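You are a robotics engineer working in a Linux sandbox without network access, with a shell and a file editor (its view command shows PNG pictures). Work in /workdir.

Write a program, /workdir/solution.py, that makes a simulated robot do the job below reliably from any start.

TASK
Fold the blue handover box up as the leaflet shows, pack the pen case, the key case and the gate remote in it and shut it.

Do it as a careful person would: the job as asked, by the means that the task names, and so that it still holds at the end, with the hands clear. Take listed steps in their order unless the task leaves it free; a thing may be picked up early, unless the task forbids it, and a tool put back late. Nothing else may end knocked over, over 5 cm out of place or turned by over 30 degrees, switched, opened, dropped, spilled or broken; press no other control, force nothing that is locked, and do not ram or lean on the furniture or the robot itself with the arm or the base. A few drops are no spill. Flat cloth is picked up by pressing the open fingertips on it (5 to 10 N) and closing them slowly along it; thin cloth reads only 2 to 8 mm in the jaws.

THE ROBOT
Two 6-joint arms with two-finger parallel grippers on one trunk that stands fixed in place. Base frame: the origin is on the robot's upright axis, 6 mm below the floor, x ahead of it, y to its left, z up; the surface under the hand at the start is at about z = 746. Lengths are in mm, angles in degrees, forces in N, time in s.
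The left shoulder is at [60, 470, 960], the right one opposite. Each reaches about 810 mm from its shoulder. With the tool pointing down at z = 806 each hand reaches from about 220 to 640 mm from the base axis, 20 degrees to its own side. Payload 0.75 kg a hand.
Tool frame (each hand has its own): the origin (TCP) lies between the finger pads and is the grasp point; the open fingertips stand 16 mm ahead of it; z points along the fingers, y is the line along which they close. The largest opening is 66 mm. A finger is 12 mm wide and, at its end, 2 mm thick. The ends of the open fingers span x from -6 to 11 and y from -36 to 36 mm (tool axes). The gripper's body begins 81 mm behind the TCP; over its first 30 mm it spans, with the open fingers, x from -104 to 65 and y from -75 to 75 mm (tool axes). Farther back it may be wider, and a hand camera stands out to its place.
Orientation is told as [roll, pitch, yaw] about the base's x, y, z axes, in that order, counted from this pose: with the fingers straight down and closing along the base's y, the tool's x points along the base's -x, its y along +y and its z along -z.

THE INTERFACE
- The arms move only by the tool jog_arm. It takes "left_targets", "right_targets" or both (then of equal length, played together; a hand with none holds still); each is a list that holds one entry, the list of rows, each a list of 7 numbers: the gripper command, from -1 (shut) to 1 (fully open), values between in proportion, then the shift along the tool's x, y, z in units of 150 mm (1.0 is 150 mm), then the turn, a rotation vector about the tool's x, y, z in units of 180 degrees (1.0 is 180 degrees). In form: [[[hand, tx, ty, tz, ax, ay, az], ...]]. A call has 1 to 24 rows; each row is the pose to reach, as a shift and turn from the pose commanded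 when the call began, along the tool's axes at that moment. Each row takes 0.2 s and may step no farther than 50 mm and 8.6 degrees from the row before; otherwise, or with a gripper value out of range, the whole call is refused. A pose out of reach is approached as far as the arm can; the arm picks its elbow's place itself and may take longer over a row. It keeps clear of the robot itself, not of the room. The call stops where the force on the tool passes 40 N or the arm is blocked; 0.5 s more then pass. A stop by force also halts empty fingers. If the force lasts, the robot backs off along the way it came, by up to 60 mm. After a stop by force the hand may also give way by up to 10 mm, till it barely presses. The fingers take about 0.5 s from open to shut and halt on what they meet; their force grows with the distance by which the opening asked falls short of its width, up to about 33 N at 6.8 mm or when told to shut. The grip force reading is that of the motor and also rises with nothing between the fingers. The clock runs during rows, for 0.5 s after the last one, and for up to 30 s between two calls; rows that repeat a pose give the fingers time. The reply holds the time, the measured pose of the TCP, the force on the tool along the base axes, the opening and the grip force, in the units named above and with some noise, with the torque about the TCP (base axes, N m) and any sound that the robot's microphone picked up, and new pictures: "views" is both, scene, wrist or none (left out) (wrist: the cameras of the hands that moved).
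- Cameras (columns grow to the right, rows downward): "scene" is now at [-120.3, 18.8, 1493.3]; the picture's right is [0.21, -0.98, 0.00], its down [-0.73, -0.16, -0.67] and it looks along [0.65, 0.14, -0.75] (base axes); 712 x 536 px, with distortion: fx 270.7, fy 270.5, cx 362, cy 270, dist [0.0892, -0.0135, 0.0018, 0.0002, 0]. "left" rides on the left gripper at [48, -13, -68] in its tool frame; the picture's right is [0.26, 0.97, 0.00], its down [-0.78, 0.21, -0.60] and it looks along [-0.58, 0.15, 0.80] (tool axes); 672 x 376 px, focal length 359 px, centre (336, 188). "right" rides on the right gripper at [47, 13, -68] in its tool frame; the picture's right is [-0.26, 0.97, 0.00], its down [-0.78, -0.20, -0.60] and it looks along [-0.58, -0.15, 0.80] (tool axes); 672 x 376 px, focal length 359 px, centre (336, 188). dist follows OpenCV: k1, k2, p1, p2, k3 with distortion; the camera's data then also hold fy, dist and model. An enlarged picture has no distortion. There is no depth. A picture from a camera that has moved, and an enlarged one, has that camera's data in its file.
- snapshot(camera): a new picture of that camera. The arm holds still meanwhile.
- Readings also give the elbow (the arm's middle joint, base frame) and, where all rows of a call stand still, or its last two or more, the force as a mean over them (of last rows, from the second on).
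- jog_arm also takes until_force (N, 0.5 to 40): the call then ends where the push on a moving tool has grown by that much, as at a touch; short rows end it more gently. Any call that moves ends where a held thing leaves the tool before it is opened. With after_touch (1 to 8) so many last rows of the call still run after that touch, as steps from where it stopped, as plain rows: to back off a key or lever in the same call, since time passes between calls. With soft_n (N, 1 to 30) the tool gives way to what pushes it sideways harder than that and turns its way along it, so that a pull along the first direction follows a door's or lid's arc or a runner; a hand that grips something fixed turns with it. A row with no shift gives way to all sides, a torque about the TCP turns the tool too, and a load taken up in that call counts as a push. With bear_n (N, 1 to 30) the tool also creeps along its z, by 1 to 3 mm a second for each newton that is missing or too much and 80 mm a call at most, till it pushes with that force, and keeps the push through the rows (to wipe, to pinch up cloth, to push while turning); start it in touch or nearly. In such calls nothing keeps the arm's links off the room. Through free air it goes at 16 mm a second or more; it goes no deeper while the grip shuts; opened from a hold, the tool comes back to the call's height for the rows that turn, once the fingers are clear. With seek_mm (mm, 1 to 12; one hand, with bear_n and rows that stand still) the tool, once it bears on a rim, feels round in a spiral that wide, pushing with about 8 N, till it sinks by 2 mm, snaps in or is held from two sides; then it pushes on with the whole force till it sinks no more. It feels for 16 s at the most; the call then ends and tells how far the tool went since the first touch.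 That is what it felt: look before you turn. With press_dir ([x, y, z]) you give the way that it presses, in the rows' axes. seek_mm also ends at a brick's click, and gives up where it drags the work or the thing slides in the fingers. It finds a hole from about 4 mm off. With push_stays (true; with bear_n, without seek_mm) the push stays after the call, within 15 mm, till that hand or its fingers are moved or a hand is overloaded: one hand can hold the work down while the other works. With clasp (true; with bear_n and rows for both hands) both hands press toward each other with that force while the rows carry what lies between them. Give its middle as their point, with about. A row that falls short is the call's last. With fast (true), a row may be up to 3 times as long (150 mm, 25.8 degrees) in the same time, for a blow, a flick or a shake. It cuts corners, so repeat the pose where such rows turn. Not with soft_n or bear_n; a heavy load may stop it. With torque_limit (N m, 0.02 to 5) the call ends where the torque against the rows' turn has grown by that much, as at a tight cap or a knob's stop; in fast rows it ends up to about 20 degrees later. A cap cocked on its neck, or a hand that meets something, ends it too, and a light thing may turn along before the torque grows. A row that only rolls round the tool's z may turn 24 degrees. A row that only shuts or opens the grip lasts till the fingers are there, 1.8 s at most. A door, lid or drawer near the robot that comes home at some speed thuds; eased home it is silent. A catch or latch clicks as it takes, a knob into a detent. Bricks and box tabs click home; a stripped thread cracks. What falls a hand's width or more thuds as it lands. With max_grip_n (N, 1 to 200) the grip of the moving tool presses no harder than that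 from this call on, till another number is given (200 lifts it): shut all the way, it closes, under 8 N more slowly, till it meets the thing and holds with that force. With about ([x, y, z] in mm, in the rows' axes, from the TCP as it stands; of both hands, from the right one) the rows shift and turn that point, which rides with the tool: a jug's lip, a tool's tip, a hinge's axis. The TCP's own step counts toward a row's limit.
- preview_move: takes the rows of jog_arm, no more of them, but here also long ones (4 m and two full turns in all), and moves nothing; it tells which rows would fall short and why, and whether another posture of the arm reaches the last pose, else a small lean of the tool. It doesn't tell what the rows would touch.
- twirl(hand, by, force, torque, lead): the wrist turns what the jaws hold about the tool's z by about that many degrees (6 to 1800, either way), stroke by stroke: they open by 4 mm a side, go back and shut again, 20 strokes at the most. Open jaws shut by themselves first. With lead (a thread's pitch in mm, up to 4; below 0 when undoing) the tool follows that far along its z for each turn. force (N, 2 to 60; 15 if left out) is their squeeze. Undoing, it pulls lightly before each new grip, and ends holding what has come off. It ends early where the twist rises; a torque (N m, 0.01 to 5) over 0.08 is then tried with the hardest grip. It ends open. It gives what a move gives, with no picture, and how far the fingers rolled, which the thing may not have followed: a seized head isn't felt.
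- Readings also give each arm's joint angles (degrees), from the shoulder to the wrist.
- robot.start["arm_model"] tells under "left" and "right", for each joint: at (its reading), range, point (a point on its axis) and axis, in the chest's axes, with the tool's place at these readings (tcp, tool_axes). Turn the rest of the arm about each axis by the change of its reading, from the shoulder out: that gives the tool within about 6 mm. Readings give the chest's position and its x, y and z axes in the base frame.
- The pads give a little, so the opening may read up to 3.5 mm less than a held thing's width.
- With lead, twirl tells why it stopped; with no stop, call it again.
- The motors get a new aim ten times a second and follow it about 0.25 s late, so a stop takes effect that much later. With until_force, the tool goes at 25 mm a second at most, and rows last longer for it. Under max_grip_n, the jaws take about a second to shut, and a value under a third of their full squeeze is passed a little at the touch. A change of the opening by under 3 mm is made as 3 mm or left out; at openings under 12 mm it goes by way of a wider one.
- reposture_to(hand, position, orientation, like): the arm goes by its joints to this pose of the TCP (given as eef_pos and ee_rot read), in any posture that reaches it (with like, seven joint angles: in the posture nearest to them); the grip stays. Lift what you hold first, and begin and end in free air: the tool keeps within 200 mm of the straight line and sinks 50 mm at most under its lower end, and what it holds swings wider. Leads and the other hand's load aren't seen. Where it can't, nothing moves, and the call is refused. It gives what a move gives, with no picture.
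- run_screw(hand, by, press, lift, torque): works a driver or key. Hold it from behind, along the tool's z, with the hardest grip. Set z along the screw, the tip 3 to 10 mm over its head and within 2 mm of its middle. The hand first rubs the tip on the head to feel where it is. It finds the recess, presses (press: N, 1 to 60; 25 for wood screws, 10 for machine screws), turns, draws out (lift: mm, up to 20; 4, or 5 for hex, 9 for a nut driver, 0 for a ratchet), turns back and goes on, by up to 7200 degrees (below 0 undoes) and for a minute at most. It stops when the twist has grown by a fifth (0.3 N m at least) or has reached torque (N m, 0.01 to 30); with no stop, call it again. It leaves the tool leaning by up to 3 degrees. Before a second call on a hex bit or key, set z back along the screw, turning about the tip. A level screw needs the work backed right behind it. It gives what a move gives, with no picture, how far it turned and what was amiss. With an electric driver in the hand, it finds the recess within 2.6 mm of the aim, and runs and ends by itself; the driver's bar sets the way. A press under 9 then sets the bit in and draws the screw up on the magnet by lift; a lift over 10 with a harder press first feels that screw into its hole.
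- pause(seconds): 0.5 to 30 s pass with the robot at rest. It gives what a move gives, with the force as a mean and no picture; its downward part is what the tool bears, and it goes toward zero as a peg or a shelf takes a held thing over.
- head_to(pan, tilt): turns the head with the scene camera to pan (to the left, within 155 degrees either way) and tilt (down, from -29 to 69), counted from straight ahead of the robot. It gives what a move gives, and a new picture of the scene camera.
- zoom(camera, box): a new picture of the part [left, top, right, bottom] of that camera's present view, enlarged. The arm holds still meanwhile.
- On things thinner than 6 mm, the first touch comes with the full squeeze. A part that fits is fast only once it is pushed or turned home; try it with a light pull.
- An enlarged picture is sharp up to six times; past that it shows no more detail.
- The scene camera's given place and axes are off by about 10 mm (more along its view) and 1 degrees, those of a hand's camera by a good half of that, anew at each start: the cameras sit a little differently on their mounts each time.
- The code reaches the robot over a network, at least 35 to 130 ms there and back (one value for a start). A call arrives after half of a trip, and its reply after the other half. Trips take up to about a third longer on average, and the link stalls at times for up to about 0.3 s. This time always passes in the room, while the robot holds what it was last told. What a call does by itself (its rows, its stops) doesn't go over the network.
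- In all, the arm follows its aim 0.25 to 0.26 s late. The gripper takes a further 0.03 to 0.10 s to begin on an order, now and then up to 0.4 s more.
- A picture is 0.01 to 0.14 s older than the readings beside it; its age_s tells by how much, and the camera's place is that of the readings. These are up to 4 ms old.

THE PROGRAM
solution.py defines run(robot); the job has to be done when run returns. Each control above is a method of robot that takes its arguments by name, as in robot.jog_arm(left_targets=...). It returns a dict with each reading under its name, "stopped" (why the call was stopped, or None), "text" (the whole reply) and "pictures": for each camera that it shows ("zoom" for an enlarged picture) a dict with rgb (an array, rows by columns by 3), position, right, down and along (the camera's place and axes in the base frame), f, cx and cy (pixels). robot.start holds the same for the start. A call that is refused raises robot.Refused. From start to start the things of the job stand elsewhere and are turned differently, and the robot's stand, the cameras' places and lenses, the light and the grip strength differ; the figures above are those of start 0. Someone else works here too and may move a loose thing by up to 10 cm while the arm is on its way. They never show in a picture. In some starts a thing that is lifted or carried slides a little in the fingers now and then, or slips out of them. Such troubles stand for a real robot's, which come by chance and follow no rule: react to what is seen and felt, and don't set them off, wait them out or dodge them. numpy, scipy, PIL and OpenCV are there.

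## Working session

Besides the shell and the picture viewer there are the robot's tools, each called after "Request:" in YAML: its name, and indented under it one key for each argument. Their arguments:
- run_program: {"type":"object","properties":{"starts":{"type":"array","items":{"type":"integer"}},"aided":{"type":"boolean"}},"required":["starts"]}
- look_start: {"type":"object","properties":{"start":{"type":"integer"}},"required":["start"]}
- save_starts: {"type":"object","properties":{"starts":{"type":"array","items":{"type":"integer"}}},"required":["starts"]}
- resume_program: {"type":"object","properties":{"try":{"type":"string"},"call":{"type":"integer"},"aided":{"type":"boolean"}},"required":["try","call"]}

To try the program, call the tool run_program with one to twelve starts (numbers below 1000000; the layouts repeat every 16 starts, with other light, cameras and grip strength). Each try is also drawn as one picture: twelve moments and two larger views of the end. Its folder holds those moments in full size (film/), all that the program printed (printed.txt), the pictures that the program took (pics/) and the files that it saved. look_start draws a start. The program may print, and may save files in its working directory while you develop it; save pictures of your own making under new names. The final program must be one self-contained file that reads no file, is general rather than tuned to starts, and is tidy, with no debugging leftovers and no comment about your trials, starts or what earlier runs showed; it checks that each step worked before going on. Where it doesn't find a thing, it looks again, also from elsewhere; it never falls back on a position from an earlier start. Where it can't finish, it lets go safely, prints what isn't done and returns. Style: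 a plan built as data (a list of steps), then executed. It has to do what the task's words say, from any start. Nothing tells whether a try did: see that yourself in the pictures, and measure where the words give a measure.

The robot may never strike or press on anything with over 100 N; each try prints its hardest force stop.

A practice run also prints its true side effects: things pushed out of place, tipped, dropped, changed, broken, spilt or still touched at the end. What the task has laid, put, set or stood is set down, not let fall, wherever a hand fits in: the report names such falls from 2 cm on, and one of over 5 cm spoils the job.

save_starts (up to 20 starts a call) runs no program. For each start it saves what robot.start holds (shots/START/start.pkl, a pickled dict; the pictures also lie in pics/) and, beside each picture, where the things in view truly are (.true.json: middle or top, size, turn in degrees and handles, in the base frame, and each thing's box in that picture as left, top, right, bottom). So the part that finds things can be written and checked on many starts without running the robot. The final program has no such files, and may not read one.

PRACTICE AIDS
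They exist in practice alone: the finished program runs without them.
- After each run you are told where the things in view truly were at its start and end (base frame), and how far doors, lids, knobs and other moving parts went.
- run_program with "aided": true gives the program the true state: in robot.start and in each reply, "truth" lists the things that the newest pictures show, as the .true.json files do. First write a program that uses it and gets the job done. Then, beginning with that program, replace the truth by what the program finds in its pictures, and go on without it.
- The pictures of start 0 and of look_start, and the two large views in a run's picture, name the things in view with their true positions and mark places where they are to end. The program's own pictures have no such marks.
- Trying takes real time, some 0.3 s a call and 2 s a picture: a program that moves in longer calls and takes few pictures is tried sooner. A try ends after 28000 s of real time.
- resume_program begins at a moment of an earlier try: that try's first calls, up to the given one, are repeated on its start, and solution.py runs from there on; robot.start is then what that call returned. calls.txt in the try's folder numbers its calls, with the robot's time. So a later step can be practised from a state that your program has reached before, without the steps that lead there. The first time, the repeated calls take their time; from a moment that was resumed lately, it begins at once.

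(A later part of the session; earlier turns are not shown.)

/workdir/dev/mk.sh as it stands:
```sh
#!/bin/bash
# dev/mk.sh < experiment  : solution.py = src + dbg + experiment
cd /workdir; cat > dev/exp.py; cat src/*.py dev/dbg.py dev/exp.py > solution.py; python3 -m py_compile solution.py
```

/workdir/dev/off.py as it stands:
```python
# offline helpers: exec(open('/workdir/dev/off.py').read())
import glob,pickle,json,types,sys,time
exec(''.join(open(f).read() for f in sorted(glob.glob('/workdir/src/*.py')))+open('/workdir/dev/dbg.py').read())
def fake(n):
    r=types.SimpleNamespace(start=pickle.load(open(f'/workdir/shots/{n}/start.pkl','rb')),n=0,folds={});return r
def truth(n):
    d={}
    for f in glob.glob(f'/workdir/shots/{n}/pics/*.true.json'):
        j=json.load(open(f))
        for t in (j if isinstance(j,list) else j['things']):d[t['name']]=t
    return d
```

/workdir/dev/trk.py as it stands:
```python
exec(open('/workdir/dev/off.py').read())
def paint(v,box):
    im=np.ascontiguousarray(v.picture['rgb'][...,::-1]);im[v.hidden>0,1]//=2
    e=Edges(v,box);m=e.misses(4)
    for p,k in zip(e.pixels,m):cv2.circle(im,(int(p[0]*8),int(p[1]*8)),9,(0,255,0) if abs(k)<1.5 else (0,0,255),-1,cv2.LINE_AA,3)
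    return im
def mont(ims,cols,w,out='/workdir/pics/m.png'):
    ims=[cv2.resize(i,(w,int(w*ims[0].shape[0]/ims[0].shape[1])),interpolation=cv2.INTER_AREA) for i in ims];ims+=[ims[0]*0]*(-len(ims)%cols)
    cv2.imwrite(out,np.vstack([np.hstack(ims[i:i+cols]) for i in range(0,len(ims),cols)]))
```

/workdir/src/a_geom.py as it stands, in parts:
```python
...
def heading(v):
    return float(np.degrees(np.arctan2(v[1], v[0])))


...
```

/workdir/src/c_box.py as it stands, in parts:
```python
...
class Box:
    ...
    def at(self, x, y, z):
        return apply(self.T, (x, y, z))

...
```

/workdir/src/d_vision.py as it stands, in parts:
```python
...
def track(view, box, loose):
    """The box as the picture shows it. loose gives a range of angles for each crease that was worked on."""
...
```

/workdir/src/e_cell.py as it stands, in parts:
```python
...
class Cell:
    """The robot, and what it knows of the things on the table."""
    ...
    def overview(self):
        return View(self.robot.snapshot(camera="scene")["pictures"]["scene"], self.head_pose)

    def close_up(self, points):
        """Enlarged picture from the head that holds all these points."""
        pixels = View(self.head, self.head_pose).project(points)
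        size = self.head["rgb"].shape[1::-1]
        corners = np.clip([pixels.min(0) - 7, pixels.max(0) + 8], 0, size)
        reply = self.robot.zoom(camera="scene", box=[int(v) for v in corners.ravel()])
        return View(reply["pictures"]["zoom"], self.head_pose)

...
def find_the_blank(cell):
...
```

View /workdir/pics/m.png

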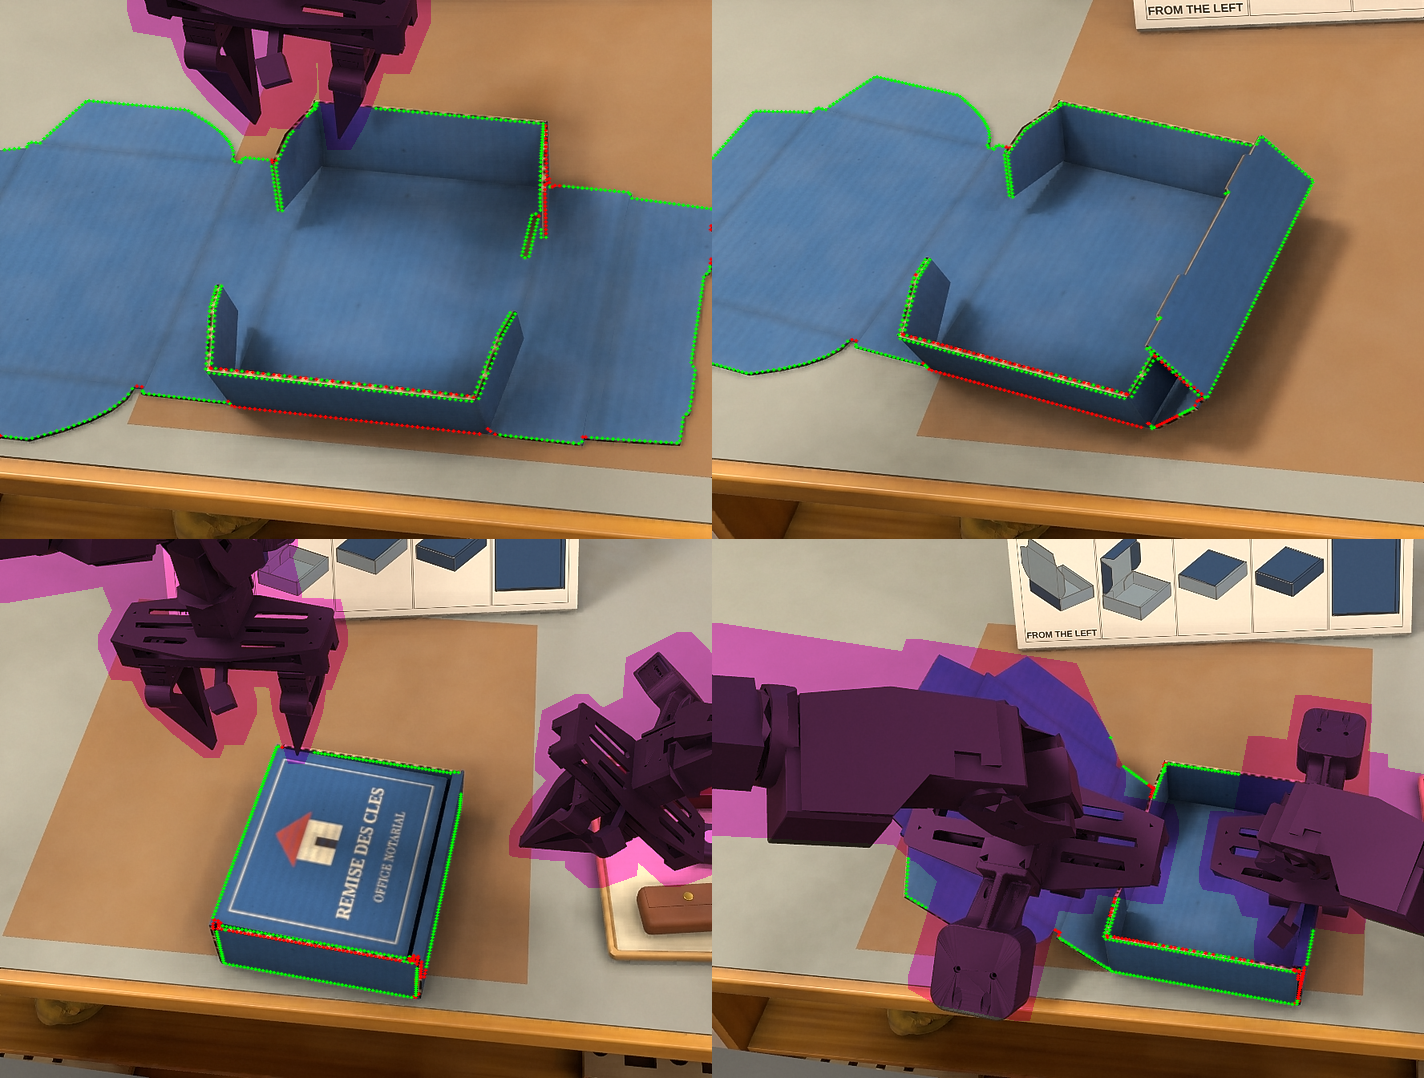

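```bash
cd /workdir
bash dev/mk.sh <<'E'
@experiment
def run(robot):
  cell=Cell(robot);find_the_blank(cell)
  o=cell.overview();t0=dict(robot.things)
  c=cell.box.at(0,66,0)
  w=cell.close_up([(x,y,cell.table) for x in(220,800) for y in(-480,650)])
  tr=robot.things['handover goods tray']['centre']
  z=cell.close_up([np.add(tr,(x,y,0)) for x in(-150,150) for y in(-150,150)])
  pickle.dump(dict(o=o.picture,w=w.picture,z=z.picture,T=cell.head_pose,box=cell.box.T,table=cell.table,things=robot.things),open('scene.pkl','wb'))
  print(cell.box.T[:3,3],heading(cell.box.T[:3,0]),robot.tr(),robot.clock)
E
```

```text
(no output)
```

Request:
run_program:
  starts: [0,1,2,3,4,5,6,7,8,9,10,11]
  aided: true

```text
start 0: the program ran to its end; ended at 15 s after 11 calls; force stops 0; side effects: none; picture: runs/082_start0/film.png
truly, at the start (base frame, mm): blue handover box middle [463.0, 194.0, 748.0], turned -6.0 degrees; pen case middle [538.0, -149.0, 761.0], turned -81.0 degrees; blue handover box inside top [464.0, 196.0, 749.0], turned -6.0 degrees; key case middle [408.0, -139.0, 761.0], turned -78.0 degrees; gate remote middle [477.0, -176.0, 760.0], turned -90.0 degrees; blue handover box left front ear middle [333.0, 103.0, 748.0], turned to -0.0 degrees (shut 90.0, open 0.0); blue handover box left side middle [344.0, 207.0, 748.0], turned to 0.0 degrees (shut 90.0, open 0.0); handover goods tray middle [475.0, -156.0, 751.0], turned -83.0 degrees; blue handover box front wall middle [452.0, 90.0, 748.0], turned to -0.0 degrees (shut 90.0, open 0.0); blue handover box wall top middle [449.0, 61.0, 748.0], turned to -0.0 degrees (shut 90.0, open 0.0); blue handover box left back ear middle [356.0, 311.0, 748.0], turned to 0.0 degrees (shut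 90.0, open 0.0); blue handover box inner wall middle [446.0, 33.0, 748.0], turned to -0.0 degrees (shut 90.0, open 0.0); blue handover box back wall middle [475.0, 298.0, 748.0], turned to -0.0 degrees (shut 90.0, open 0.0); blue handover box right front ear middle [571.0, 77.0, 748.0], turned to -0.0 degrees (shut 90.0, open 0.0); blue handover box right side middle [582.0, 181.0, 748.0], turned to 0.0 degrees (shut 90.0, open 0.0); blue handover box left lid wing middle [377.0, 412.0, 748.0], turned to 0.0 degrees (shut 90.0, open 0.0)
truly, at the end (base frame, mm): blue handover box middle [463.0, 194.0, 748.0], turned -6.0 degrees; pen case middle [538.0, -149.0, 761.0], turned -81.0 degrees; blue handover box inside top [464.0, 196.0, 749.0], turned -6.0 degrees; key case middle [408.0, -139.0, 761.0], turned -78.0 degrees; gate remote middle [477.0, -176.0, 760.0], turned -90.0 degrees; blue handover box left lid wing middle [377.0, 412.0, 748.0], turned to 0.0 degrees (shut 90.0, open 0.0); blue handover box lid flap middle [496.0, 492.0, 748.0], turned to 0.0 degrees (shut 90.0, open 0.0); blue handover box lid middle [486.0, 397.0, 748.0], turned to 0.0 degrees (shut 90.0, open 0.0); blue handover box left back ear middle [356.0, 311.0, 748.0], turned to 0.0 degrees (shut 90.0, open 0.0); blue handover box back wall middle [475.0, 298.0, 748.0], turned to -0.0 degrees (shut 90.0, open 0.0)
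truly, parts that move: blue handover box left front ear turns from 90 (shut) to 0 (open) degrees: -0 at the start, -0 to -0 on the way, -0 at the end; blue handover box left side turns from 90 (shut) to 0 (open) degrees: 0 at the start, 0 to 0 on the way, 0 at the end; blue handover box front wall turns from 90 (shut) to 0 (open) degrees: -0 at the start, -0 to -0 on the way, -0 at the end; blue handover box wall top turns from 90 (shut) to 0 (open) degrees: -0 at the start, -0 to -0 on the way, -0 at the end; blue handover box left back ear turns from 90 (shut) to 0 (open) degrees: 0 at the start, 0 to 0 on the way, 0 at the end; blue handover box inner wall turns from 90 (shut) to 0 (open) degrees: -0 at the start, -0 to -0 on the way, -0 at the end; blue handover box back wall turns from 90 (shut) to 0 (open) degrees: -0 at the start, -0 to -0 on the way, -0 at the end; blue handover box right front ear turns from 90 (shut) to 0 (open) degrees: -0 at the start, -0 to -0 on the way, -0 at the end

start 1: the program ran to its end; ended at 15 s after 11 calls; force stops 0; side effects: none; picture: runs/082_start1/film.png
truly, at the start (base frame, mm): blue handover box middle [512.0, 216.0, 733.0], turned -27.0 degrees; pen case middle [372.0, -117.0, 746.0], turned -130.0 degrees; blue handover box inside top [513.0, 217.0, 734.0], turned -27.0 degrees; key case middle [294.0, -12.0, 746.0], turned -127.0 degrees; gate remote middle [311.0, -88.0, 745.0], turned -139.0 degrees; blue handover box left front ear middle [357.0, 177.0, 733.0], turned to -0.0 degrees (shut 90.0, open 0.0); handover goods tray middle [325.0, -74.0, 736.0], turned -132.0 degrees; blue handover box left side middle [406.0, 271.0, 733.0], turned to 0.0 degrees (shut 90.0, open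 0.0); blue handover box front wall middle [464.0, 122.0, 733.0], turned to -0.0 degrees (shut 90.0, open 0.0); blue handover box wall top middle [450.0, 97.0, 733.0], turned to -0.0 degrees (shut 90.0, open 0.0); blue handover box inner wall middle [437.0, 72.0, 733.0], turned to -0.0 degrees (shut 90.0, open 0.0); blue handover box left back ear middle [454.0, 363.0, 733.0], turned to 0.0 degrees (shut 90.0, open 0.0); blue handover box back wall middle [560.0, 309.0, 733.0], turned to -0.0 degrees (shut 90.0, open 0.0); blue handover box right front ear middle [570.0, 67.0, 733.0], turned to -0.0 degrees (shut 90.0, open 0.0); blue handover box right side middle [618.0, 160.0, 733.0], turned to 0.0 degrees (shut 90.0, open 0.0); blue handover box left lid wing middle [511.0, 450.0, 733.0], turned to 0.0 degrees (shut 90.0, open 0.0)
truly, at the end (base frame, mm): blue handover box middle [512.0, 216.0, 733.0], turned -27.0 degrees; pen case middle [372.0, -117.0, 746.0], turned -130.0 degrees; blue handover box inside top [513.0, 217.0, 734.0], turned -27.0 degrees; key case middle [294.0, -12.0, 746.0], turned -127.0 degrees; gate remote middle [311.0, -88.0, 745.0], turned -139.0 degrees; blue handover box left lid wing middle [511.0, 450.0, 733.0], turned to 0.0 degrees (shut 90.0, open 0.0); blue handover box left back ear middle [454.0, 363.0, 733.0], turned to 0.0 degrees (shut 90.0, open 0.0); blue handover box left side middle [406.0, 271.0, 733.0], turned to 0.0 degrees (shut 90.0, open 0.0)
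truly, parts that move: blue handover box left front ear turns from 90 (shut) to 0 (open) degrees: -0 at the start, -0 to -0 on the way, -0 at the end; blue handover box left side turns from 90 (shut) to 0 (open) degrees: 0 at the start, 0 to 0 on the way, 0 at the end; blue handover box front wall turns from 90 (shut) to 0 (open) degrees: -0 at the start, -0 to -0 on the way, -0 at the end; blue handover box wall top turns from 90 (shut) to 0 (open) degrees: -0 at the start, -0 to -0 on the way, -0 at the end; blue handover box inner wall turns from 90 (shut) to 0 (open) degrees: -0 at the start, -0 to -0 on the way, -0 at the end; blue handover box left back ear turns from 90 (shut) to 0 (open) degrees: 0 at the start, 0 to 0 on the way, 0 at the end; blue handover box back wall turns from 90 (shut) to 0 (open) degrees: -0 at the start, -0 to -0 on the way, -0 at the end; blue handover box right front ear turns from 90 (shut) to 0 (open) degrees: -0 at the start, -0 to -0 on the way, -0 at the end

start 2: the program ran to its end; ended at 15 s after 11 calls; force stops 0; side effects: none; picture: runs/082_start2/film.png
truly, at the start (base frame, mm): blue handover box middle [410.0, 181.0, 741.0], turned 14.0 degrees; pen case middle [421.0, -165.0, 755.0], turned -94.0 degrees; blue handover box inside top [409.0, 182.0, 743.0], turned 14.0 degrees; key case middle [296.0, -127.0, 755.0], turned -91.0 degrees; gate remote middle [355.0, -178.0, 754.0], turned -103.0 degrees; blue handover box left front ear middle [318.0, 51.0, 741.0], turned to -0.0 degrees (shut 90.0, open 0.0); handover goods tray middle [357.0, -159.0, 745.0], turned -96.0 degrees; blue handover box left side middle [293.0, 153.0, 741.0], turned to 0.0 degrees (shut 90.0, open 0.0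); blue handover box front wall middle [434.0, 79.0, 741.0], turned to -0.0 degrees (shut 90.0, open 0.0); blue handover box wall top middle [441.0, 51.0, 741.0], turned to -0.0 degrees (shut 90.0, open 0.0); blue handover box left back ear middle [269.0, 254.0, 741.0], turned to 0.0 degrees (shut 90.0, open 0.0); blue handover box inner wall middle [448.0, 23.0, 741.0], turned to -0.0 degrees (shut 90.0, open 0.0); blue handover box back wall middle [385.0, 283.0, 741.0], turned to -0.0 degrees (shut 90.0, open 0.0); blue handover box left lid wing middle [255.0, 357.0, 741.0], turned to 0.0 degrees (shut 90.0, open 0.0); blue handover box right front ear middle [550.0, 107.0, 741.0], turned to -0.0 degrees (shut 90.0, open 0.0); blue handover box right side middle [526.0, 209.0, 741.0], turned to 0.0 degrees (shut 90.0, open 0.0)
truly, at the end (base frame, mm): blue handover box middle [410.0, 181.0, 741.0], turned 14.0 degrees; pen case middle [421.0, -165.0, 755.0], turned -94.0 degrees; blue handover box inside top [409.0, 182.0, 743.0], turned 14.0 degrees; key case middle [296.0, -127.0, 755.0], turned -91.0 degrees; gate remote middle [355.0, -178.0, 754.0], turned -103.0 degrees; blue handover box lid flap middle [340.0, 472.0, 741.0], turned to 0.0 degrees (shut 90.0, open 0.0); blue handover box lid middle [362.0, 379.0, 741.0], turned to 0.0 degrees (shut 90.0, open 0.0); blue handover box left lid wing middle [255.0, 357.0, 741.0], turned to 0.0 degrees (shut 90.0, open 0.0); blue handover box right lid wing middle [467.0, 408.0, 741.0], turned to 0.0 degrees (shut 90.0, open 0.0); blue handover box back wall middle [385.0, 283.0, 741.0], turned to -0.0 degrees (shut 90.0, open 0.0); blue handover box left back ear middle [269.0, 254.0, 741.0], turned to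 0.0 degrees (shut 90.0, open 0.0); blue handover box right back ear middle [502.0, 310.0, 741.0], turned to 0.0 degrees (shut 90.0, open 0.0)
truly, parts that move: blue handover box left front ear turns from 90 (shut) to 0 (open) degrees: -0 at the start, -0 to -0 on the way, -0 at the end; blue handover box left side turns from 90 (shut) to 0 (open) degrees: 0 at the start, 0 to 0 on the way, 0 at the end; blue handover box front wall turns from 90 (shut) to 0 (open) degrees: -0 at the start, -0 to -0 on the way, -0 at the end; blue handover box wall top turns from 90 (shut) to 0 (open) degrees: -0 at the start, -0 to -0 on the way, -0 at the end; blue handover box left back ear turns from 90 (shut) to 0 (open) degrees: 0 at the start, 0 to 0 on the way, 0 at the end; blue handover box inner wall turns from 90 (shut) to 0 (open) degrees: -0 at the start, -0 to -0 on the way, -0 at the end; blue handover box back wall turns from 90 (shut) to 0 (open) degrees: -0 at the start, -0 to -0 on the way, -0 at the end; blue handover box left lid wing turns from 90 (shut) to 0 (open) degrees: 0 at the start, 0 to 0 on the way, 0 at the end

start 3: the program ran to its end; ended at 15 s after 11 calls; force stops 0; side effects: none; picture: runs/082_start3/film.png
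truly, at the start (base frame, mm): blue handover box middle [360.0, 173.0, 745.0], turned 26.0 degrees; pen case middle [445.0, -178.0, 758.0], turned -88.0 degrees; blue handover box inside top [359.0, 174.0, 746.0], turned 26.0 degrees; key case middle [316.0, -154.0, 758.0], turned -85.0 degrees; gate remote middle [381.0, -198.0, 757.0], turned -97.0 degrees; blue handover box left side middle [253.0, 119.0, 745.0], turned to 0.0 degrees (shut 90.0, open 0.0); blue handover box front wall middle [407.0, 79.0, 745.0], turned to -0.0 degrees (shut 90.0, open 0.0); blue handover box left front ear middle [300.0, 25.0, 745.0], turned to -0.0 degrees (shut 90.0, open 0.0); blue handover box wall top middle [420.0, 53.0, 745.0], turned to -0.0 degrees (shut 90.0, open 0.0); blue handover box back wall middle [314.0, 266.0, 745.0], turned to -0.0 degrees (shut 90.0, open 0.0); blue handover box left back ear middle [207.0, 213.0, 745.0], turned to 0.0 degrees (shut 90.0, open 0.0); blue handover box inner wall middle [432.0, 27.0, 745.0], turned to -0.0 degrees (shut 90.0, open 0.0); blue handover box right side middle [467.0, 226.0, 745.0], turned to -0.0 degrees (shut 90.0, open 0.0); blue handover box right front ear middle [514.0, 132.0, 745.0], turned to -0.0 degrees (shut 90.0, open 0.0); blue handover box right back ear middle [421.0, 319.0, 745.0], turned to 0.0 degrees (shut 90.0, open 0.0); blue handover box lid middle [269.0, 356.0, 745.0], turned to -0.0 degrees (shut 90.0, open 0.0)
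truly, at the end (base frame, mm): blue handover box middle [360.0, 173.0, 745.0], turned 26.0 degrees; pen case middle [445.0, -178.0, 758.0], turned -88.0 degrees; blue handover box inside top [359.0, 174.0, 746.0], turned 26.0 degrees; key case middle [316.0, -154.0, 758.0], turned -85.0 degrees; gate remote middle [381.0, -198.0, 757.0], turned -97.0 degrees; blue handover box right lid wing middle [366.0, 407.0, 745.0], turned to 0.0 degrees (shut 90.0, open 0.0); blue handover box lid middle [269.0, 356.0, 745.0], turned to -0.0 degrees (shut 90.0, open 0.0); blue handover box back wall middle [314.0, 266.0, 745.0], turned to -0.0 degrees (shut 90.0, open 0.0)
truly, parts that move: blue handover box left side turns from 90 (shut) to 0 (open) degrees: 0 at the start, 0 to 0 on the way, 0 at the end; blue handover box front wall turns from 90 (shut) to 0 (open) degrees: -0 at the start, -0 to -0 on the way, -0 at the end; blue handover box left front ear turns from 90 (shut) to 0 (open) degrees: -0 at the start, -0 to -0 on the way, -0 at the end; blue handover box wall top turns from 90 (shut) to 0 (open) degrees: -0 at the start, -0 to -0 on the way, -0 at the end; blue handover box back wall turns from 90 (shut) to 0 (open) degrees: -0 at the start, -0 to -0 on the way, -0 at the end; blue handover box left back ear turns from 90 (shut) to 0 (open) degrees: 0 at the start, 0 to 0 on the way, 0 at the end; blue handover box inner wall turns from 90 (shut) to 0 (open) degrees: -0 at the start, -0 to -0 on the way, -0 at the end; blue handover box right side turns from 90 (shut) to 0 (open) degrees: -0 at the start, -0 to -0 on the way, -0 at the end

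start 4: the program ran to its end; ended at 14 s after 11 calls; force stops 0; side effects: none; picture: runs/082_start4/film.png
truly, at the start (base frame, mm): blue handover box middle [433.0, 88.0, 749.0], turned -2.0 degrees; pen case middle [443.0, -246.0, 762.0], turned -86.0 degrees; blue handover box inside top [433.0, 89.0, 750.0], turned -2.0 degrees; key case middle [314.0, -226.0, 762.0], turned -83.0 degrees; gate remote middle [380.0, -268.0, 761.0], turned -95.0 degrees; handover goods tray middle [379.0, -248.0, 752.0], turned -88.0 degrees; blue handover box left side middle [313.0, 91.0, 749.0], turned to 0.0 degrees (shut 90.0, open 0.0); blue handover box left front ear middle [310.0, -14.0, 749.0], turned to -0.0 degrees (shut 90.0, open 0.0); blue handover box left back ear middle [316.0, 195.0, 749.0], turned to 0.0 degrees (shut 90.0, open 0.0); blue handover box front wall middle [430.0, -17.0, 749.0], turned to -0.0 degrees (shut 90.0, open 0.0); blue handover box wall top middle [429.0, -46.0, 749.0], turned to -0.0 degrees (shut 90.0, open 0.0); blue handover box back wall middle [436.0, 192.0, 749.0], turned to -0.0 degrees (shut 90.0, open 0.0); blue handover box inner wall middle [428.0, -74.0, 749.0], turned to -0.0 degrees (shut 90.0, open 0.0); blue handover box left lid wing middle [330.0, 298.0, 749.0], turned to 0.0 degrees (shut 90.0, open 0.0); blue handover box lid middle [439.0, 292.0, 749.0], turned to 0.0 degrees (shut 90.0, open 0.0); blue handover box right side middle [552.0, 84.0, 749.0], turned to 0.0 degrees (shut 90.0, open 0.0)
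truly, at the end (base frame, mm): blue handover box middle [433.0, 88.0, 749.0], turned -2.0 degrees; pen case middle [443.0, -246.0, 762.0], turned -86.0 degrees; blue handover box inside top [433.0, 89.0, 750.0], turned -2.0 degrees; key case middle [314.0, -226.0, 762.0], turned -83.0 degrees; gate remote middle [380.0, -268.0, 761.0], turned -95.0 degrees; blue handover box lid flap middle [441.0, 387.0, 749.0], turned to 0.0 degrees (shut 90.0, open 0.0); blue handover box left lid wing middle [330.0, 298.0, 749.0], turned to 0.0 degrees (shut 90.0, open 0.0); blue handover box lid middle [439.0, 292.0, 749.0], turned to 0.0 degrees (shut 90.0, open 0.0); handover goods tray middle [379.0, -248.0, 752.0], turned -88.0 degrees
truly, parts that move: blue handover box left side turns from 90 (shut) to 0 (open) degrees: 0 at the start, 0 to 0 on the way, 0 at the end; blue handover box left front ear turns from 90 (shut) to 0 (open) degrees: -0 at the start, -0 to -0 on the way, -0 at the end; blue handover box left back ear turns from 90 (shut) to 0 (open) degrees: 0 at the start, 0 to 0 on the way, 0 at the end; blue handover box front wall turns from 90 (shut) to 0 (open) degrees: -0 at the start, -0 to -0 on the way, -0 at the end; blue handover box wall top turns from 90 (shut) to 0 (open) degrees: -0 at the start, -0 to -0 on the way, -0 at the end; blue handover box back wall turns from 90 (shut) to 0 (open) degrees: -0 at the start, -0 to -0 on the way, -0 at the end; blue handover box inner wall turns from 90 (shut) to 0 (open) degrees: -0 at the start, -0 to -0 on the way, -0 at the end; blue handover box left lid wing turns from 90 (shut) to 0 (open) degrees: 0 at the start, 0 to 0 on the way, 0 at the end

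start 5: the program ran to its end; ended at 16 s after 12 calls; force stops 0; side effects: none; picture: runs/082_start5/film.png
truly, at the start (base frame, mm): blue handover box middle [397.0, 264.0, 740.0], turned 8.0 degrees; pen case middle [407.0, -95.0, 754.0], turned -84.0 degrees; blue handover box inside top [397.0, 266.0, 742.0], turned 8.0 degrees; key case middle [278.0, -79.0, 754.0], turned -81.0 degrees; gate remote middle [345.0, -119.0, 753.0], turned -93.0 degrees; handover goods tray middle [343.0, -99.0, 744.0], turned -86.0 degrees; blue handover box back wall middle [382.0, 368.0, 740.0], turned to -0.0 degrees (shut 90.0, open 0.0); blue handover box right back ear middle [501.0, 384.0, 740.0], turned to 0.0 degrees (shut 90.0, open 0.0); blue handover box right side middle [515.0, 281.0, 740.0], turned to 0.0 degrees (shut 90.0, open 0.0); blue handover box left front ear middle [293.0, 144.0, 740.0], turned to -0.0 degrees (shut 90.0, open 0.0); blue handover box lid middle [368.0, 467.0, 740.0], turned to 0.0 degrees (shut 90.0, open 0.0); blue handover box left back ear middle [264.0, 351.0, 740.0], turned to 0.0 degrees (shut 90.0, open 0.0); blue handover box inner wall middle [419.0, 104.0, 740.0], turned to -0.0 degrees (shut 90.0, open 0.0); blue handover box left side middle [278.0, 248.0, 740.0], turned to 0.0 degrees (shut 90.0, open 0.0); blue handover box right lid wing middle [476.0, 485.0, 740.0], turned to 0.0 degrees (shut 90.0, open 0.0); blue handover box front wall middle [411.0, 161.0, 740.0], turned to -0.0 degrees (shut 90.0, open 0.0)
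truly, at the end (base frame, mm): blue handover box middle [397.0, 264.0, 740.0], turned 8.0 degrees; pen case middle [407.0, -95.0, 754.0], turned -84.0 degrees; key case middle [278.0, -79.0, 754.0], turned -81.0 degrees; gate remote middle [345.0, -119.0, 753.0], turned -93.0 degrees; blue handover box lid flap middle [355.0, 561.0, 740.0], turned to 0.0 degrees (shut 90.0, open 0.0); blue handover box lid middle [368.0, 467.0, 740.0], turned to 0.0 degrees (shut 90.0, open 0.0); blue handover box right lid wing middle [476.0, 485.0, 740.0], turned to 0.0 degrees (shut 90.0, open 0.0); blue handover box back wall middle [382.0, 368.0, 740.0], turned to -0.0 degrees (shut 90.0, open 0.0); blue handover box right back ear middle [501.0, 384.0, 740.0], turned to 0.0 degrees (shut 90.0, open 0.0)
truly, parts that move: blue handover box back wall turns from 90 (shut) to 0 (open) degrees: -0 at the start, -0 to -0 on the way, -0 at the end; blue handover box right back ear turns from 90 (shut) to 0 (open) degrees: 0 at the start, 0 to 0 on the way, 0 at the end; blue handover box right side turns from 90 (shut) to 0 (open) degrees: 0 at the start, 0 to 0 on the way, 0 at the end; blue handover box left front ear turns from 90 (shut) to 0 (open) degrees: -0 at the start, -0 to -0 on the way, -0 at the end; blue handover box lid turns from 90 (shut) to 0 (open) degrees: 0 at the start, 0 to 0 on the way, 0 at the end; blue handover box left back ear turns from 90 (shut) to 0 (open) degrees: 0 at the start, 0 to 0 on the way, 0 at the end; blue handover box inner wall turns from 90 (shut) to 0 (open) degrees: -0 at the start, -0 to -0 on the way, -0 at the end; blue handover box left side turns from 90 (shut) to 0 (open) degrees: 0 at the start, 0 to 0 on the way, 0 at the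 end

start 6: the program ran to its end; ended at 15 s after 11 calls; force stops 0; side effects: none; picture: runs/082_start6/film.png
truly, at the start (base frame, mm): blue handover box middle [450.0, 227.0, 740.0], turned 18.0 degrees; pen case middle [474.0, -79.0, 753.0], turned -84.0 degrees; blue handover box inside top [449.0, 229.0, 741.0], turned 18.0 degrees; key case middle [345.0, -62.0, 753.0], turned -81.0 degrees; gate remote middle [412.0, -103.0, 752.0], turned -93.0 degrees; handover goods tray middle [410.0, -83.0, 743.0], turned -86.0 degrees; blue handover box left side middle [336.0, 191.0, 740.0], turned to 0.0 degrees (shut 90.0, open 0.0); blue handover box left back ear middle [304.0, 290.0, 740.0], turned to 0.0 degrees (shut 90.0, open 0.0); blue handover box left front ear middle [367.0, 91.0, 740.0], turned to -0.0 degrees (shut 90.0, open 0.0); blue handover box back wall middle [418.0, 327.0, 740.0], turned to -0.0 degrees (shut 90.0, open 0.0); blue handover box front wall middle [481.0, 127.0, 740.0], turned to -0.0 degrees (shut 90.0, open 0.0); blue handover box inner wall middle [499.0, 73.0, 740.0], turned to -0.0 degrees (shut 90.0, open 0.0); blue handover box wall top middle [490.0, 100.0, 740.0], turned to -0.0 degrees (shut 90.0, open 0.0); blue handover box left lid wing middle [283.0, 392.0, 740.0], turned to 0.0 degrees (shut 90.0, open 0.0); blue handover box lid middle [388.0, 422.0, 740.0], turned to 0.0 degrees (shut 90.0, open 0.0); blue handover box right side middle [564.0, 263.0, 740.0], turned to 0.0 degrees (shut 90.0, open 0.0)
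truly, at the end (base frame, mm): blue handover box middle [450.0, 227.0, 740.0], turned 18.0 degrees; pen case middle [474.0, -79.0, 753.0], turned -84.0 degrees; blue handover box inside top [449.0, 229.0, 741.0], turned 18.0 degrees; key case middle [345.0, -62.0, 753.0], turned -81.0 degrees; gate remote middle [412.0, -103.0, 752.0], turned -93.0 degrees; blue handover box lid flap middle [359.0, 512.0, 740.0], turned to 0.0 degrees (shut 90.0, open 0.0); blue handover box lid middle [388.0, 422.0, 740.0], turned to 0.0 degrees (shut 90.0, open 0.0); blue handover box right lid wing middle [491.0, 458.0, 740.0], turned to 0.0 degrees (shut 90.0, open 0.0); blue handover box back wall middle [418.0, 327.0, 740.0], turned to -0.0 degrees (shut 90.0, open 0.0); blue handover box right back ear middle [532.0, 363.0, 740.0], turned to 0.0 degrees (shut 90.0, open 0.0)
truly, parts that move: blue handover box left side turns from 90 (shut) to 0 (open) degrees: 0 at the start, 0 to 0 on the way, 0 at the end; blue handover box left back ear turns from 90 (shut) to 0 (open) degrees: 0 at the start, 0 to 0 on the way, 0 at the end; blue handover box left front ear turns from 90 (shut) to 0 (open) degrees: -0 at the start, -0 to -0 on the way, -0 at the end; blue handover box back wall turns from 90 (shut) to 0 (open) degrees: -0 at the start, -0 to -0 on the way, -0 at the end; blue handover box front wall turns from 90 (shut) to 0 (open) degrees: -0 at the start, -0 to -0 on the way, -0 at the end; blue handover box inner wall turns from 90 (shut) to 0 (open) degrees: -0 at the start, -0 to -0 on the way, -0 at the end; blue handover box wall top turns from 90 (shut) to 0 (open) degrees: -0 at the start, -0 to -0 on the way, -0 at the end; blue handover box left lid wing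 turns from 90 (shut) to 0 (open) degrees: 0 at the start, 0 to 0 on the way, 0 at the end

start 7: the program ran to its end; ended at 15 s after 12 calls; force stops 0; side effects: none; picture: runs/082_start7/film.png
truly, at the start (base frame, mm): blue handover box middle [399.0, 16.0, 740.0], turned 0.0 degrees; pen case middle [455.0, -321.0, 754.0], turned -85.0 degrees; blue handover box inside top [399.0, 17.0, 742.0], turned 0.0 degrees; key case middle [326.0, -301.0, 754.0], turned -82.0 degrees; gate remote middle [392.0, -343.0, 753.0], turned -94.0 degrees; blue handover box left side middle [279.0, 15.0, 740.0], turned to 0.0 degrees (shut 90.0, open 0.0); blue handover box front wall middle [400.0, -89.0, 740.0], turned to -0.0 degrees (shut 90.0, open 0.0); blue handover box left front ear middle [280.0, -90.0, 740.0], turned to -0.0 degrees (shut 90.0, open 0.0); blue handover box wall top middle [400.0, -118.0, 740.0], turned to -0.0 degrees (shut 90.0, open 0.0); handover goods tray middle [391.0, -323.0, 744.0], turned -87.0 degrees; blue handover box back wall middle [398.0, 120.0, 740.0], turned to -0.0 degrees (shut 90.0, open 0.0); blue handover box left back ear middle [278.0, 119.0, 740.0], turned to 0.0 degrees (shut 90.0, open 0.0); blue handover box inner wall middle [400.0, -147.0, 740.0], turned to -0.0 degrees (shut 90.0, open 0.0); blue handover box right side middle [518.0, 17.0, 740.0], turned to 0.0 degrees (shut 90.0, open 0.0); blue handover box right front ear middle [519.0, -88.0, 740.0], turned to -0.0 degrees (shut 90.0, open 0.0); blue handover box right back ear middle [517.0, 121.0, 740.0], turned to 0.0 degrees (shut 90.0, open 0.0)
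truly, at the end (base frame, mm): blue handover box middle [399.0, 16.0, 740.0], turned 0.0 degrees; pen case middle [455.0, -321.0, 754.0], turned -85.0 degrees; blue handover box inside top [399.0, 17.0, 742.0], turned 0.0 degrees; key case middle [326.0, -301.0, 754.0], turned -82.0 degrees; gate remote middle [392.0, -343.0, 753.0], turned -94.0 degrees; handover goods tray middle [391.0, -323.0, 744.0], turned -87.0 degrees; blue handover box lid flap middle [396.0, 315.0, 740.0], turned to 0.0 degrees (shut 90.0, open 0.0)
truly, parts that move: blue handover box left side turns from 90 (shut) to 0 (open) degrees: 0 at the start, 0 to 0 on the way, 0 at the end; blue handover box front wall turns from 90 (shut) to 0 (open) degrees: -0 at the start, -0 to -0 on the way, -0 at the end; blue handover box left front ear turns from 90 (shut) to 0 (open) degrees: -0 at the start, -0 to -0 on the way, -0 at the end; blue handover box wall top turns from 90 (shut) to 0 (open) degrees: -0 at the start, -0 to -0 on the way, -0 at the end; blue handover box back wall turns from 90 (shut) to 0 (open) degrees: -0 at the start, -0 to -0 on the way, -0 at the end; blue handover box left back ear turns from 90 (shut) to 0 (open) degrees: 0 at the start, 0 to 0 on the way, 0 at the end; blue handover box inner wall turns from 90 (shut) to 0 (open) degrees: -0 at the start, -0 to -0 on the way, -0 at the end; blue handover box right side turns from 90 (shut) to 0 (open) degrees: 0 at the start, 0 to 0 on the way, 0 at the end

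start 8: the program ran to its end; ended at 15 s after 11 calls; force stops 0; side effects: none; picture: runs/082_start8/film.png
truly, at the start (base frame, mm): blue handover box middle [443.0, 264.0, 745.0], turned -169.0 degrees; pen case middle [592.0, -143.0, 759.0], turned -79.0 degrees; blue handover box inside top [443.0, 263.0, 747.0], turned -169.0 degrees; key case middle [461.0, -139.0, 759.0], turned -76.0 degrees; gate remote middle [532.0, -173.0, 758.0], turned -88.0 degrees; blue handover box right back ear middle [345.0, 139.0, 745.0], turned to 0.0 degrees (shut 90.0, open 0.0); blue handover box right side middle [325.0, 242.0, 745.0], turned to 0.0 degrees (shut 90.0, open 0.0); blue handover box back wall middle [463.0, 162.0, 745.0], turned to -0.0 degrees (shut 90.0, open 0.0); blue handover box right lid wing middle [375.0, 40.0, 745.0], turned to 0.0 degrees (shut 90.0, open 0.0); blue handover box lid middle [481.0, 64.0, 745.0], turned to 0.0 degrees (shut 90.0, open 0.0); blue handover box lid flap middle [499.0, -29.0, 745.0], turned to 0.0 degrees (shut 90.0, open 0.0); blue handover box right front ear middle [306.0, 345.0, 745.0], turned to -0.0 degrees (shut 90.0, open 0.0); blue handover box front wall middle [423.0, 367.0, 745.0], turned to -0.0 degrees (shut 90.0, open 0.0); blue handover box left back ear middle [580.0, 185.0, 745.0], turned to 0.0 degrees (shut 90.0, open 0.0); handover goods tray middle [528.0, -153.0, 749.0], turned -81.0 degrees; blue handover box left side middle [560.0, 287.0, 745.0], turned to 0.0 degrees (shut 90.0, open 0.0)
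truly, at the end (base frame, mm): blue handover box middle [443.0, 264.0, 745.0], turned -169.0 degrees; pen case middle [592.0, -143.0, 759.0], turned -79.0 degrees; blue handover box inside top [443.0, 263.0, 747.0], turned -169.0 degrees; key case middle [461.0, -139.0, 759.0], turned -76.0 degrees; gate remote middle [532.0, -173.0, 758.0], turned -88.0 degrees; blue handover box inner wall middle [412.0, 424.0, 745.0], turned to -0.0 degrees (shut 90.0, open 0.0); blue handover box wall top middle [418.0, 396.0, 745.0], turned to -0.0 degrees (shut 90.0, open 0.0); blue handover box front wall middle [423.0, 367.0, 745.0], turned to -0.0 degrees (shut 90.0, open 0.0); blue handover box left front ear middle [540.0, 390.0, 745.0], turned to -0.0 degrees (shut 90.0, open 0.0)
truly, parts that move: blue handover box right back ear turns from 90 (shut) to 0 (open) degrees: 0 at the start, 0 to 0 on the way, 0 at the end; blue handover box right side turns from 90 (shut) to 0 (open) degrees: 0 at the start, 0 to 0 on the way, 0 at the end; blue handover box back wall turns from 90 (shut) to 0 (open) degrees: -0 at the start, -0 to -0 on the way, -0 at the end; blue handover box right lid wing turns from 90 (shut) to 0 (open) degrees: 0 at the start, 0 to 0 on the way, 0 at the end; blue handover box lid turns from 90 (shut) to 0 (open) degrees: 0 at the start, 0 to 0 on the way, 0 at the end; blue handover box lid flap turns from 90 (shut) to 0 (open) degrees: 0 at the start, 0 to 0 on the way, 0 at the end; blue handover box right front ear turns from 90 (shut) to 0 (open) degrees: -0 at the start, -0 to -0 on the way, -0 at the end; blue handover box front wall turns from 90 (shut) to 0 (open) degrees: -0 at the start, -0 to -0 on the way, -0 at the end

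start 9: the program ran to its end; ended at 16 s after 11 calls; force stops 0; side effects: none; picture: runs/082_start9/film.png
truly, at the start (base frame, mm): blue handover box middle [368.0, 189.0, 741.0], turned 13.0 degrees; pen case middle [431.0, -178.0, 754.0], turned -95.0 degrees; blue handover box inside top [368.0, 190.0, 742.0], turned 13.0 degrees; key case middle [306.0, -138.0, 754.0], turned -92.0 degrees; gate remote middle [365.0, -191.0, 753.0], turned -104.0 degrees; handover goods tray middle [367.0, -171.0, 744.0], turned -97.0 degrees; blue handover box inner wall middle [405.0, 31.0, 741.0], turned to -0.0 degrees (shut 90.0, open 0.0); blue handover box wall top middle [399.0, 59.0, 741.0], turned to -0.0 degrees (shut 90.0, open 0.0); blue handover box left front ear middle [276.0, 59.0, 741.0], turned to -0.0 degrees (shut 90.0, open 0.0); blue handover box left side middle [252.0, 161.0, 741.0], turned to 0.0 degrees (shut 90.0, open 0.0); blue handover box front wall middle [392.0, 87.0, 741.0], turned to -0.0 degrees (shut 90.0, open 0.0); blue handover box back wall middle [344.0, 291.0, 741.0], turned to -0.0 degrees (shut 90.0, open 0.0); blue handover box left back ear middle [228.0, 262.0, 741.0], turned to 0.0 degrees (shut 90.0, open 0.0); blue handover box right side middle [484.0, 216.0, 741.0], turned to 0.0 degrees (shut 90.0, open 0.0); blue handover box right front ear middle [509.0, 114.0, 741.0], turned to -0.0 degrees (shut 90.0, open 0.0); blue handover box right back ear middle [460.0, 318.0, 741.0], turned to 0.0 degrees (shut 90.0, open 0.0)
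truly, at the end (base frame, mm): blue handover box middle [368.0, 189.0, 741.0], turned 13.0 degrees; pen case middle [431.0, -178.0, 754.0], turned -95.0 degrees; blue handover box inside top [368.0, 190.0, 742.0], turned 13.0 degrees; key case middle [306.0, -138.0, 754.0], turned -92.0 degrees; gate remote middle [365.0, -191.0, 753.0], turned -104.0 degrees; blue handover box lid flap middle [299.0, 480.0, 741.0], turned to 0.0 degrees (shut 90.0, open 0.0); blue handover box lid middle [321.0, 387.0, 741.0], turned to 0.0 degrees (shut 90.0, open 0.0); blue handover box right lid wing middle [426.0, 416.0, 741.0], turned to 0.0 degrees (shut 90.0, open 0.0); blue handover box back wall middle [344.0, 291.0, 741.0], turned to -0.0 degrees (shut 90.0, open 0.0); blue handover box right back ear middle [460.0, 318.0, 741.0], turned to 0.0 degrees (shut 90.0, open 0.0)
truly, parts that move: blue handover box inner wall turns from 90 (shut) to 0 (open) degrees: -0 at the start, -0 to -0 on the way, -0 at the end; blue handover box wall top turns from 90 (shut) to 0 (open) degrees: -0 at the start, -0 to -0 on the way, -0 at the end; blue handover box left front ear turns from 90 (shut) to 0 (open) degrees: -0 at the start, -0 to -0 on the way, -0 at the end; blue handover box left side turns from 90 (shut) to 0 (open) degrees: 0 at the start, 0 to 0 on the way, 0 at the end; blue handover box front wall turns from 90 (shut) to 0 (open) degrees: -0 at the start, -0 to -0 on the way, -0 at the end; blue handover box back wall turns from 90 (shut) to 0 (open) degrees: -0 at the start, -0 to -0 on the way, -0 at the end; blue handover box left back ear turns from 90 (shut) to 0 (open) degrees: 0 at the start, 0 to 0 on the way, 0 at the end; blue handover box right side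 turns from 90 (shut) to 0 (open) degrees: 0 at the start, 0 to 0 on the way, 0 at the end

start 10: the program ran to its end; ended at 14 s after 11 calls; force stops 0; side effects: none; picture: runs/082_start10/film.png
truly, at the start (base frame, mm): blue handover box middle [404.0, 202.0, 734.0], turned 51.0 degrees; pen case middle [583.0, -99.0, 747.0], turned -70.0 degrees; blue handover box inside top [403.0, 203.0, 735.0], turned 51.0 degrees; key case middle [454.0, -114.0, 747.0], turned -67.0 degrees; gate remote middle [528.0, -137.0, 746.0], turned -79.0 degrees; blue handover box left side middle [328.0, 109.0, 734.0], turned to 0.0 degrees (shut 90.0, open 0.0); blue handover box left back ear middle [248.0, 175.0, 734.0], turned to 0.0 degrees (shut 90.0, open 0.0); blue handover box back wall middle [322.0, 268.0, 734.0], turned to -0.0 degrees (shut 90.0, open 0.0); blue handover box left front ear middle [410.0, 43.0, 734.0], turned to -0.0 degrees (shut 90.0, open 0.0); blue handover box front wall middle [485.0, 136.0, 734.0], turned to -0.0 degrees (shut 90.0, open 0.0); blue handover box left lid wing middle [174.0, 248.0, 734.0], turned to 0.0 degrees (shut 90.0, open 0.0); blue handover box wall top middle [508.0, 117.0, 734.0], turned to -0.0 degrees (shut 90.0, open 0.0); blue handover box lid middle [245.0, 330.0, 734.0], turned to -0.0 degrees (shut 90.0, open 0.0); blue handover box inner wall middle [530.0, 100.0, 734.0], turned to -0.0 degrees (shut 90.0, open 0.0); blue handover box right side middle [479.0, 295.0, 734.0], turned to -0.0 degrees (shut 90.0, open 0.0); blue handover box right back ear middle [398.0, 360.0, 734.0], turned to 0.0 degrees (shut 90.0, open 0.0)
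truly, at the end (base frame, mm): blue handover box middle [404.0, 202.0, 734.0], turned 51.0 degrees; pen case middle [583.0, -99.0, 747.0], turned -70.0 degrees; blue handover box inside top [403.0, 203.0, 735.0], turned 51.0 degrees; key case middle [454.0, -114.0, 747.0], turned -67.0 degrees; gate remote middle [528.0, -137.0, 746.0], turned -79.0 degrees; blue handover box right lid wing middle [311.0, 417.0, 734.0], turned to 0.0 degrees (shut 90.0, open 0.0); blue handover box right back ear middle [398.0, 360.0, 734.0], turned to 0.0 degrees (shut 90.0, open 0.0); blue handover box lid middle [245.0, 330.0, 734.0], turned to -0.0 degrees (shut 90.0, open 0.0); blue handover box back wall middle [322.0, 268.0, 734.0], turned to -0.0 degrees (shut 90.0, open 0.0); blue handover box right side middle [479.0, 295.0, 734.0], turned to -0.0 degrees (shut 90.0, open 0.0)
truly, parts that move: blue handover box left side turns from 90 (shut) to 0 (open) degrees: 0 at the start, 0 to 0 on the way, 0 at the end; blue handover box left back ear turns from 90 (shut) to 0 (open) degrees: 0 at the start, 0 to 0 on the way, 0 at the end; blue handover box back wall turns from 90 (shut) to 0 (open) degrees: -0 at the start, -0 to -0 on the way, -0 at the end; blue handover box left front ear turns from 90 (shut) to 0 (open) degrees: -0 at the start, -0 to -0 on the way, -0 at the end; blue handover box front wall turns from 90 (shut) to 0 (open) degrees: -0 at the start, -0 to -0 on the way, -0 at the end; blue handover box left lid wing turns from 90 (shut) to 0 (open) degrees: 0 at the start, 0 to 0 on the way, 0 at the end; blue handover box wall top turns from 90 (shut) to 0 (open) degrees: -0 at the start, -0 to -0 on the way, -0 at the end; blue handover box lid turns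 from 90 (shut) to 0 (open) degrees: -0 at the start, -0 to -0 on the way, -0 at the end

start 11: the program ran to its end; ended at 15 s after 11 calls; force stops 0; side effects: none; picture: runs/082_start11/film.png
truly, at the start (base frame, mm): blue handover box middle [479.0, 88.0, 735.0], turned 5.0 degrees; pen case middle [532.0, -244.0, 748.0], turned -76.0 degrees; blue handover box inside top [479.0, 90.0, 736.0], turned 5.0 degrees; key case middle [402.0, -246.0, 748.0], turned -73.0 degrees; gate remote middle [474.0, -277.0, 747.0], turned -85.0 degrees; blue handover box left side middle [360.0, 77.0, 735.0], turned to 0.0 degrees (shut 90.0, open 0.0); blue handover box left back ear middle [351.0, 181.0, 735.0], turned to 0.0 degrees (shut 90.0, open 0.0); handover goods tray middle [470.0, -257.0, 738.0], turned -78.0 degrees; blue handover box left front ear middle [369.0, -27.0, 735.0], turned to -0.0 degrees (shut 90.0, open 0.0); blue handover box left lid wing middle [352.0, 285.0, 735.0], turned to 0.0 degrees (shut 90.0, open 0.0); blue handover box inner wall middle [493.0, -74.0, 735.0], turned to -0.0 degrees (shut 90.0, open 0.0); blue handover box back wall middle [470.0, 192.0, 735.0], turned to -0.0 degrees (shut 90.0, open 0.0); blue handover box wall top middle [491.0, -45.0, 735.0], turned to -0.0 degrees (shut 90.0, open 0.0); blue handover box front wall middle [488.0, -17.0, 735.0], turned to -0.0 degrees (shut 90.0, open 0.0); blue handover box lid middle [461.0, 291.0, 735.0], turned to 0.0 degrees (shut 90.0, open 0.0)
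truly, at the end (base frame, mm): blue handover box middle [479.0, 88.0, 735.0], turned 5.0 degrees; pen case middle [532.0, -244.0, 748.0], turned -76.0 degrees; blue handover box inside top [479.0, 90.0, 736.0], turned 5.0 degrees; key case middle [402.0, -246.0, 748.0], turned -73.0 degrees; gate remote middle [474.0, -277.0, 747.0], turned -85.0 degrees; blue handover box lid flap middle [453.0, 386.0, 735.0], turned to 0.0 degrees (shut 90.0, open 0.0); blue handover box left lid wing middle [352.0, 285.0, 735.0], turned to 0.0 degrees (shut 90.0, open 0.0); blue handover box lid middle [461.0, 291.0, 735.0], turned to 0.0 degrees (shut 90.0, open 0.0)
truly, parts that move: blue handover box left side turns from 90 (shut) to 0 (open) degrees: 0 at the start, 0 to 0 on the way, 0 at the end; blue handover box left back ear turns from 90 (shut) to 0 (open) degrees: 0 at the start, 0 to 0 on the way, 0 at the end; blue handover box left front ear turns from 90 (shut) to 0 (open) degrees: -0 at the start, -0 to -0 on the way, -0 at the end; blue handover box left lid wing turns from 90 (shut) to 0 (open) degrees: 0 at the start, 0 to 0 on the way, 0 at the end; blue handover box inner wall turns from 90 (shut) to 0 (open) degrees: -0 at the start, -0 to -0 on the way, -0 at the end; blue handover box back wall turns from 90 (shut) to 0 (open) degrees: -0 at the start, -0 to -0 on the way, -0 at the end; blue handover box wall top turns from 90 (shut) to 0 (open) degrees: -0 at the start, -0 to -0 on the way, -0 at the end; blue handover box front wall turns from 90 (shut) to 0 (open) degrees: -0 at the start, -0 to -0 on the way, -0 at the end
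```

```bash
cd /workdir; for d in $(ls -d runs/* | tail -12); do echo $d $(tail -3 $d/log.txt | cut -c1-200); done
```

```text
runs/082_start0 [458.6 181.2 754.6] -6.552953455441057 box[463, 194, 748],-6,t0 11.3
runs/082_start1 [517.3 208.8 738.5] -28.01582666089933 box[512, 216, 733],-27,t0 11.5
runs/082_start10 [416. 190.3 731.3] 50.12521379854825 box[404, 202, 734],51,t0 11.5
runs/082_start11 [482.1 101. 735.5] 6.052614137807841 box[479, 88, 735],5,t0 11.2
runs/082_start2 [400.7 182.2 749.2] 12.789365128400304 box[410, 181, 741],14,t0 12.0
runs/082_start3 [361.2 154.1 733.2] 25.493834304821522 box[360, 173, 745],26,t0 12.1
runs/082_start4 [437.7 76.4 754.1] -1.7724092818235913 box[433, 88, 749],-2,t0 11.0
runs/082_start5 [399.4 269.9 727.7] 7.698506885048168 box[397, 264, 740],8,t0 12.6
runs/082_start6 [448.1 215.1 747.4] 17.021539096303872 box[450, 227, 740],18,t0 11.7
runs/082_start7 [405.6 28.2 754.3] 0.6320280408186033 box[399, 16, 740],0,t0 11.5
runs/082_start8 [453.3 254. 747.7] -169.28676736750825 box[443, 264, 745],-169,t0 11.8
runs/082_start9 [385.8 169.6 731.1] 14.112219344709434 box[368, 189, 741],13,t0 12.3
```

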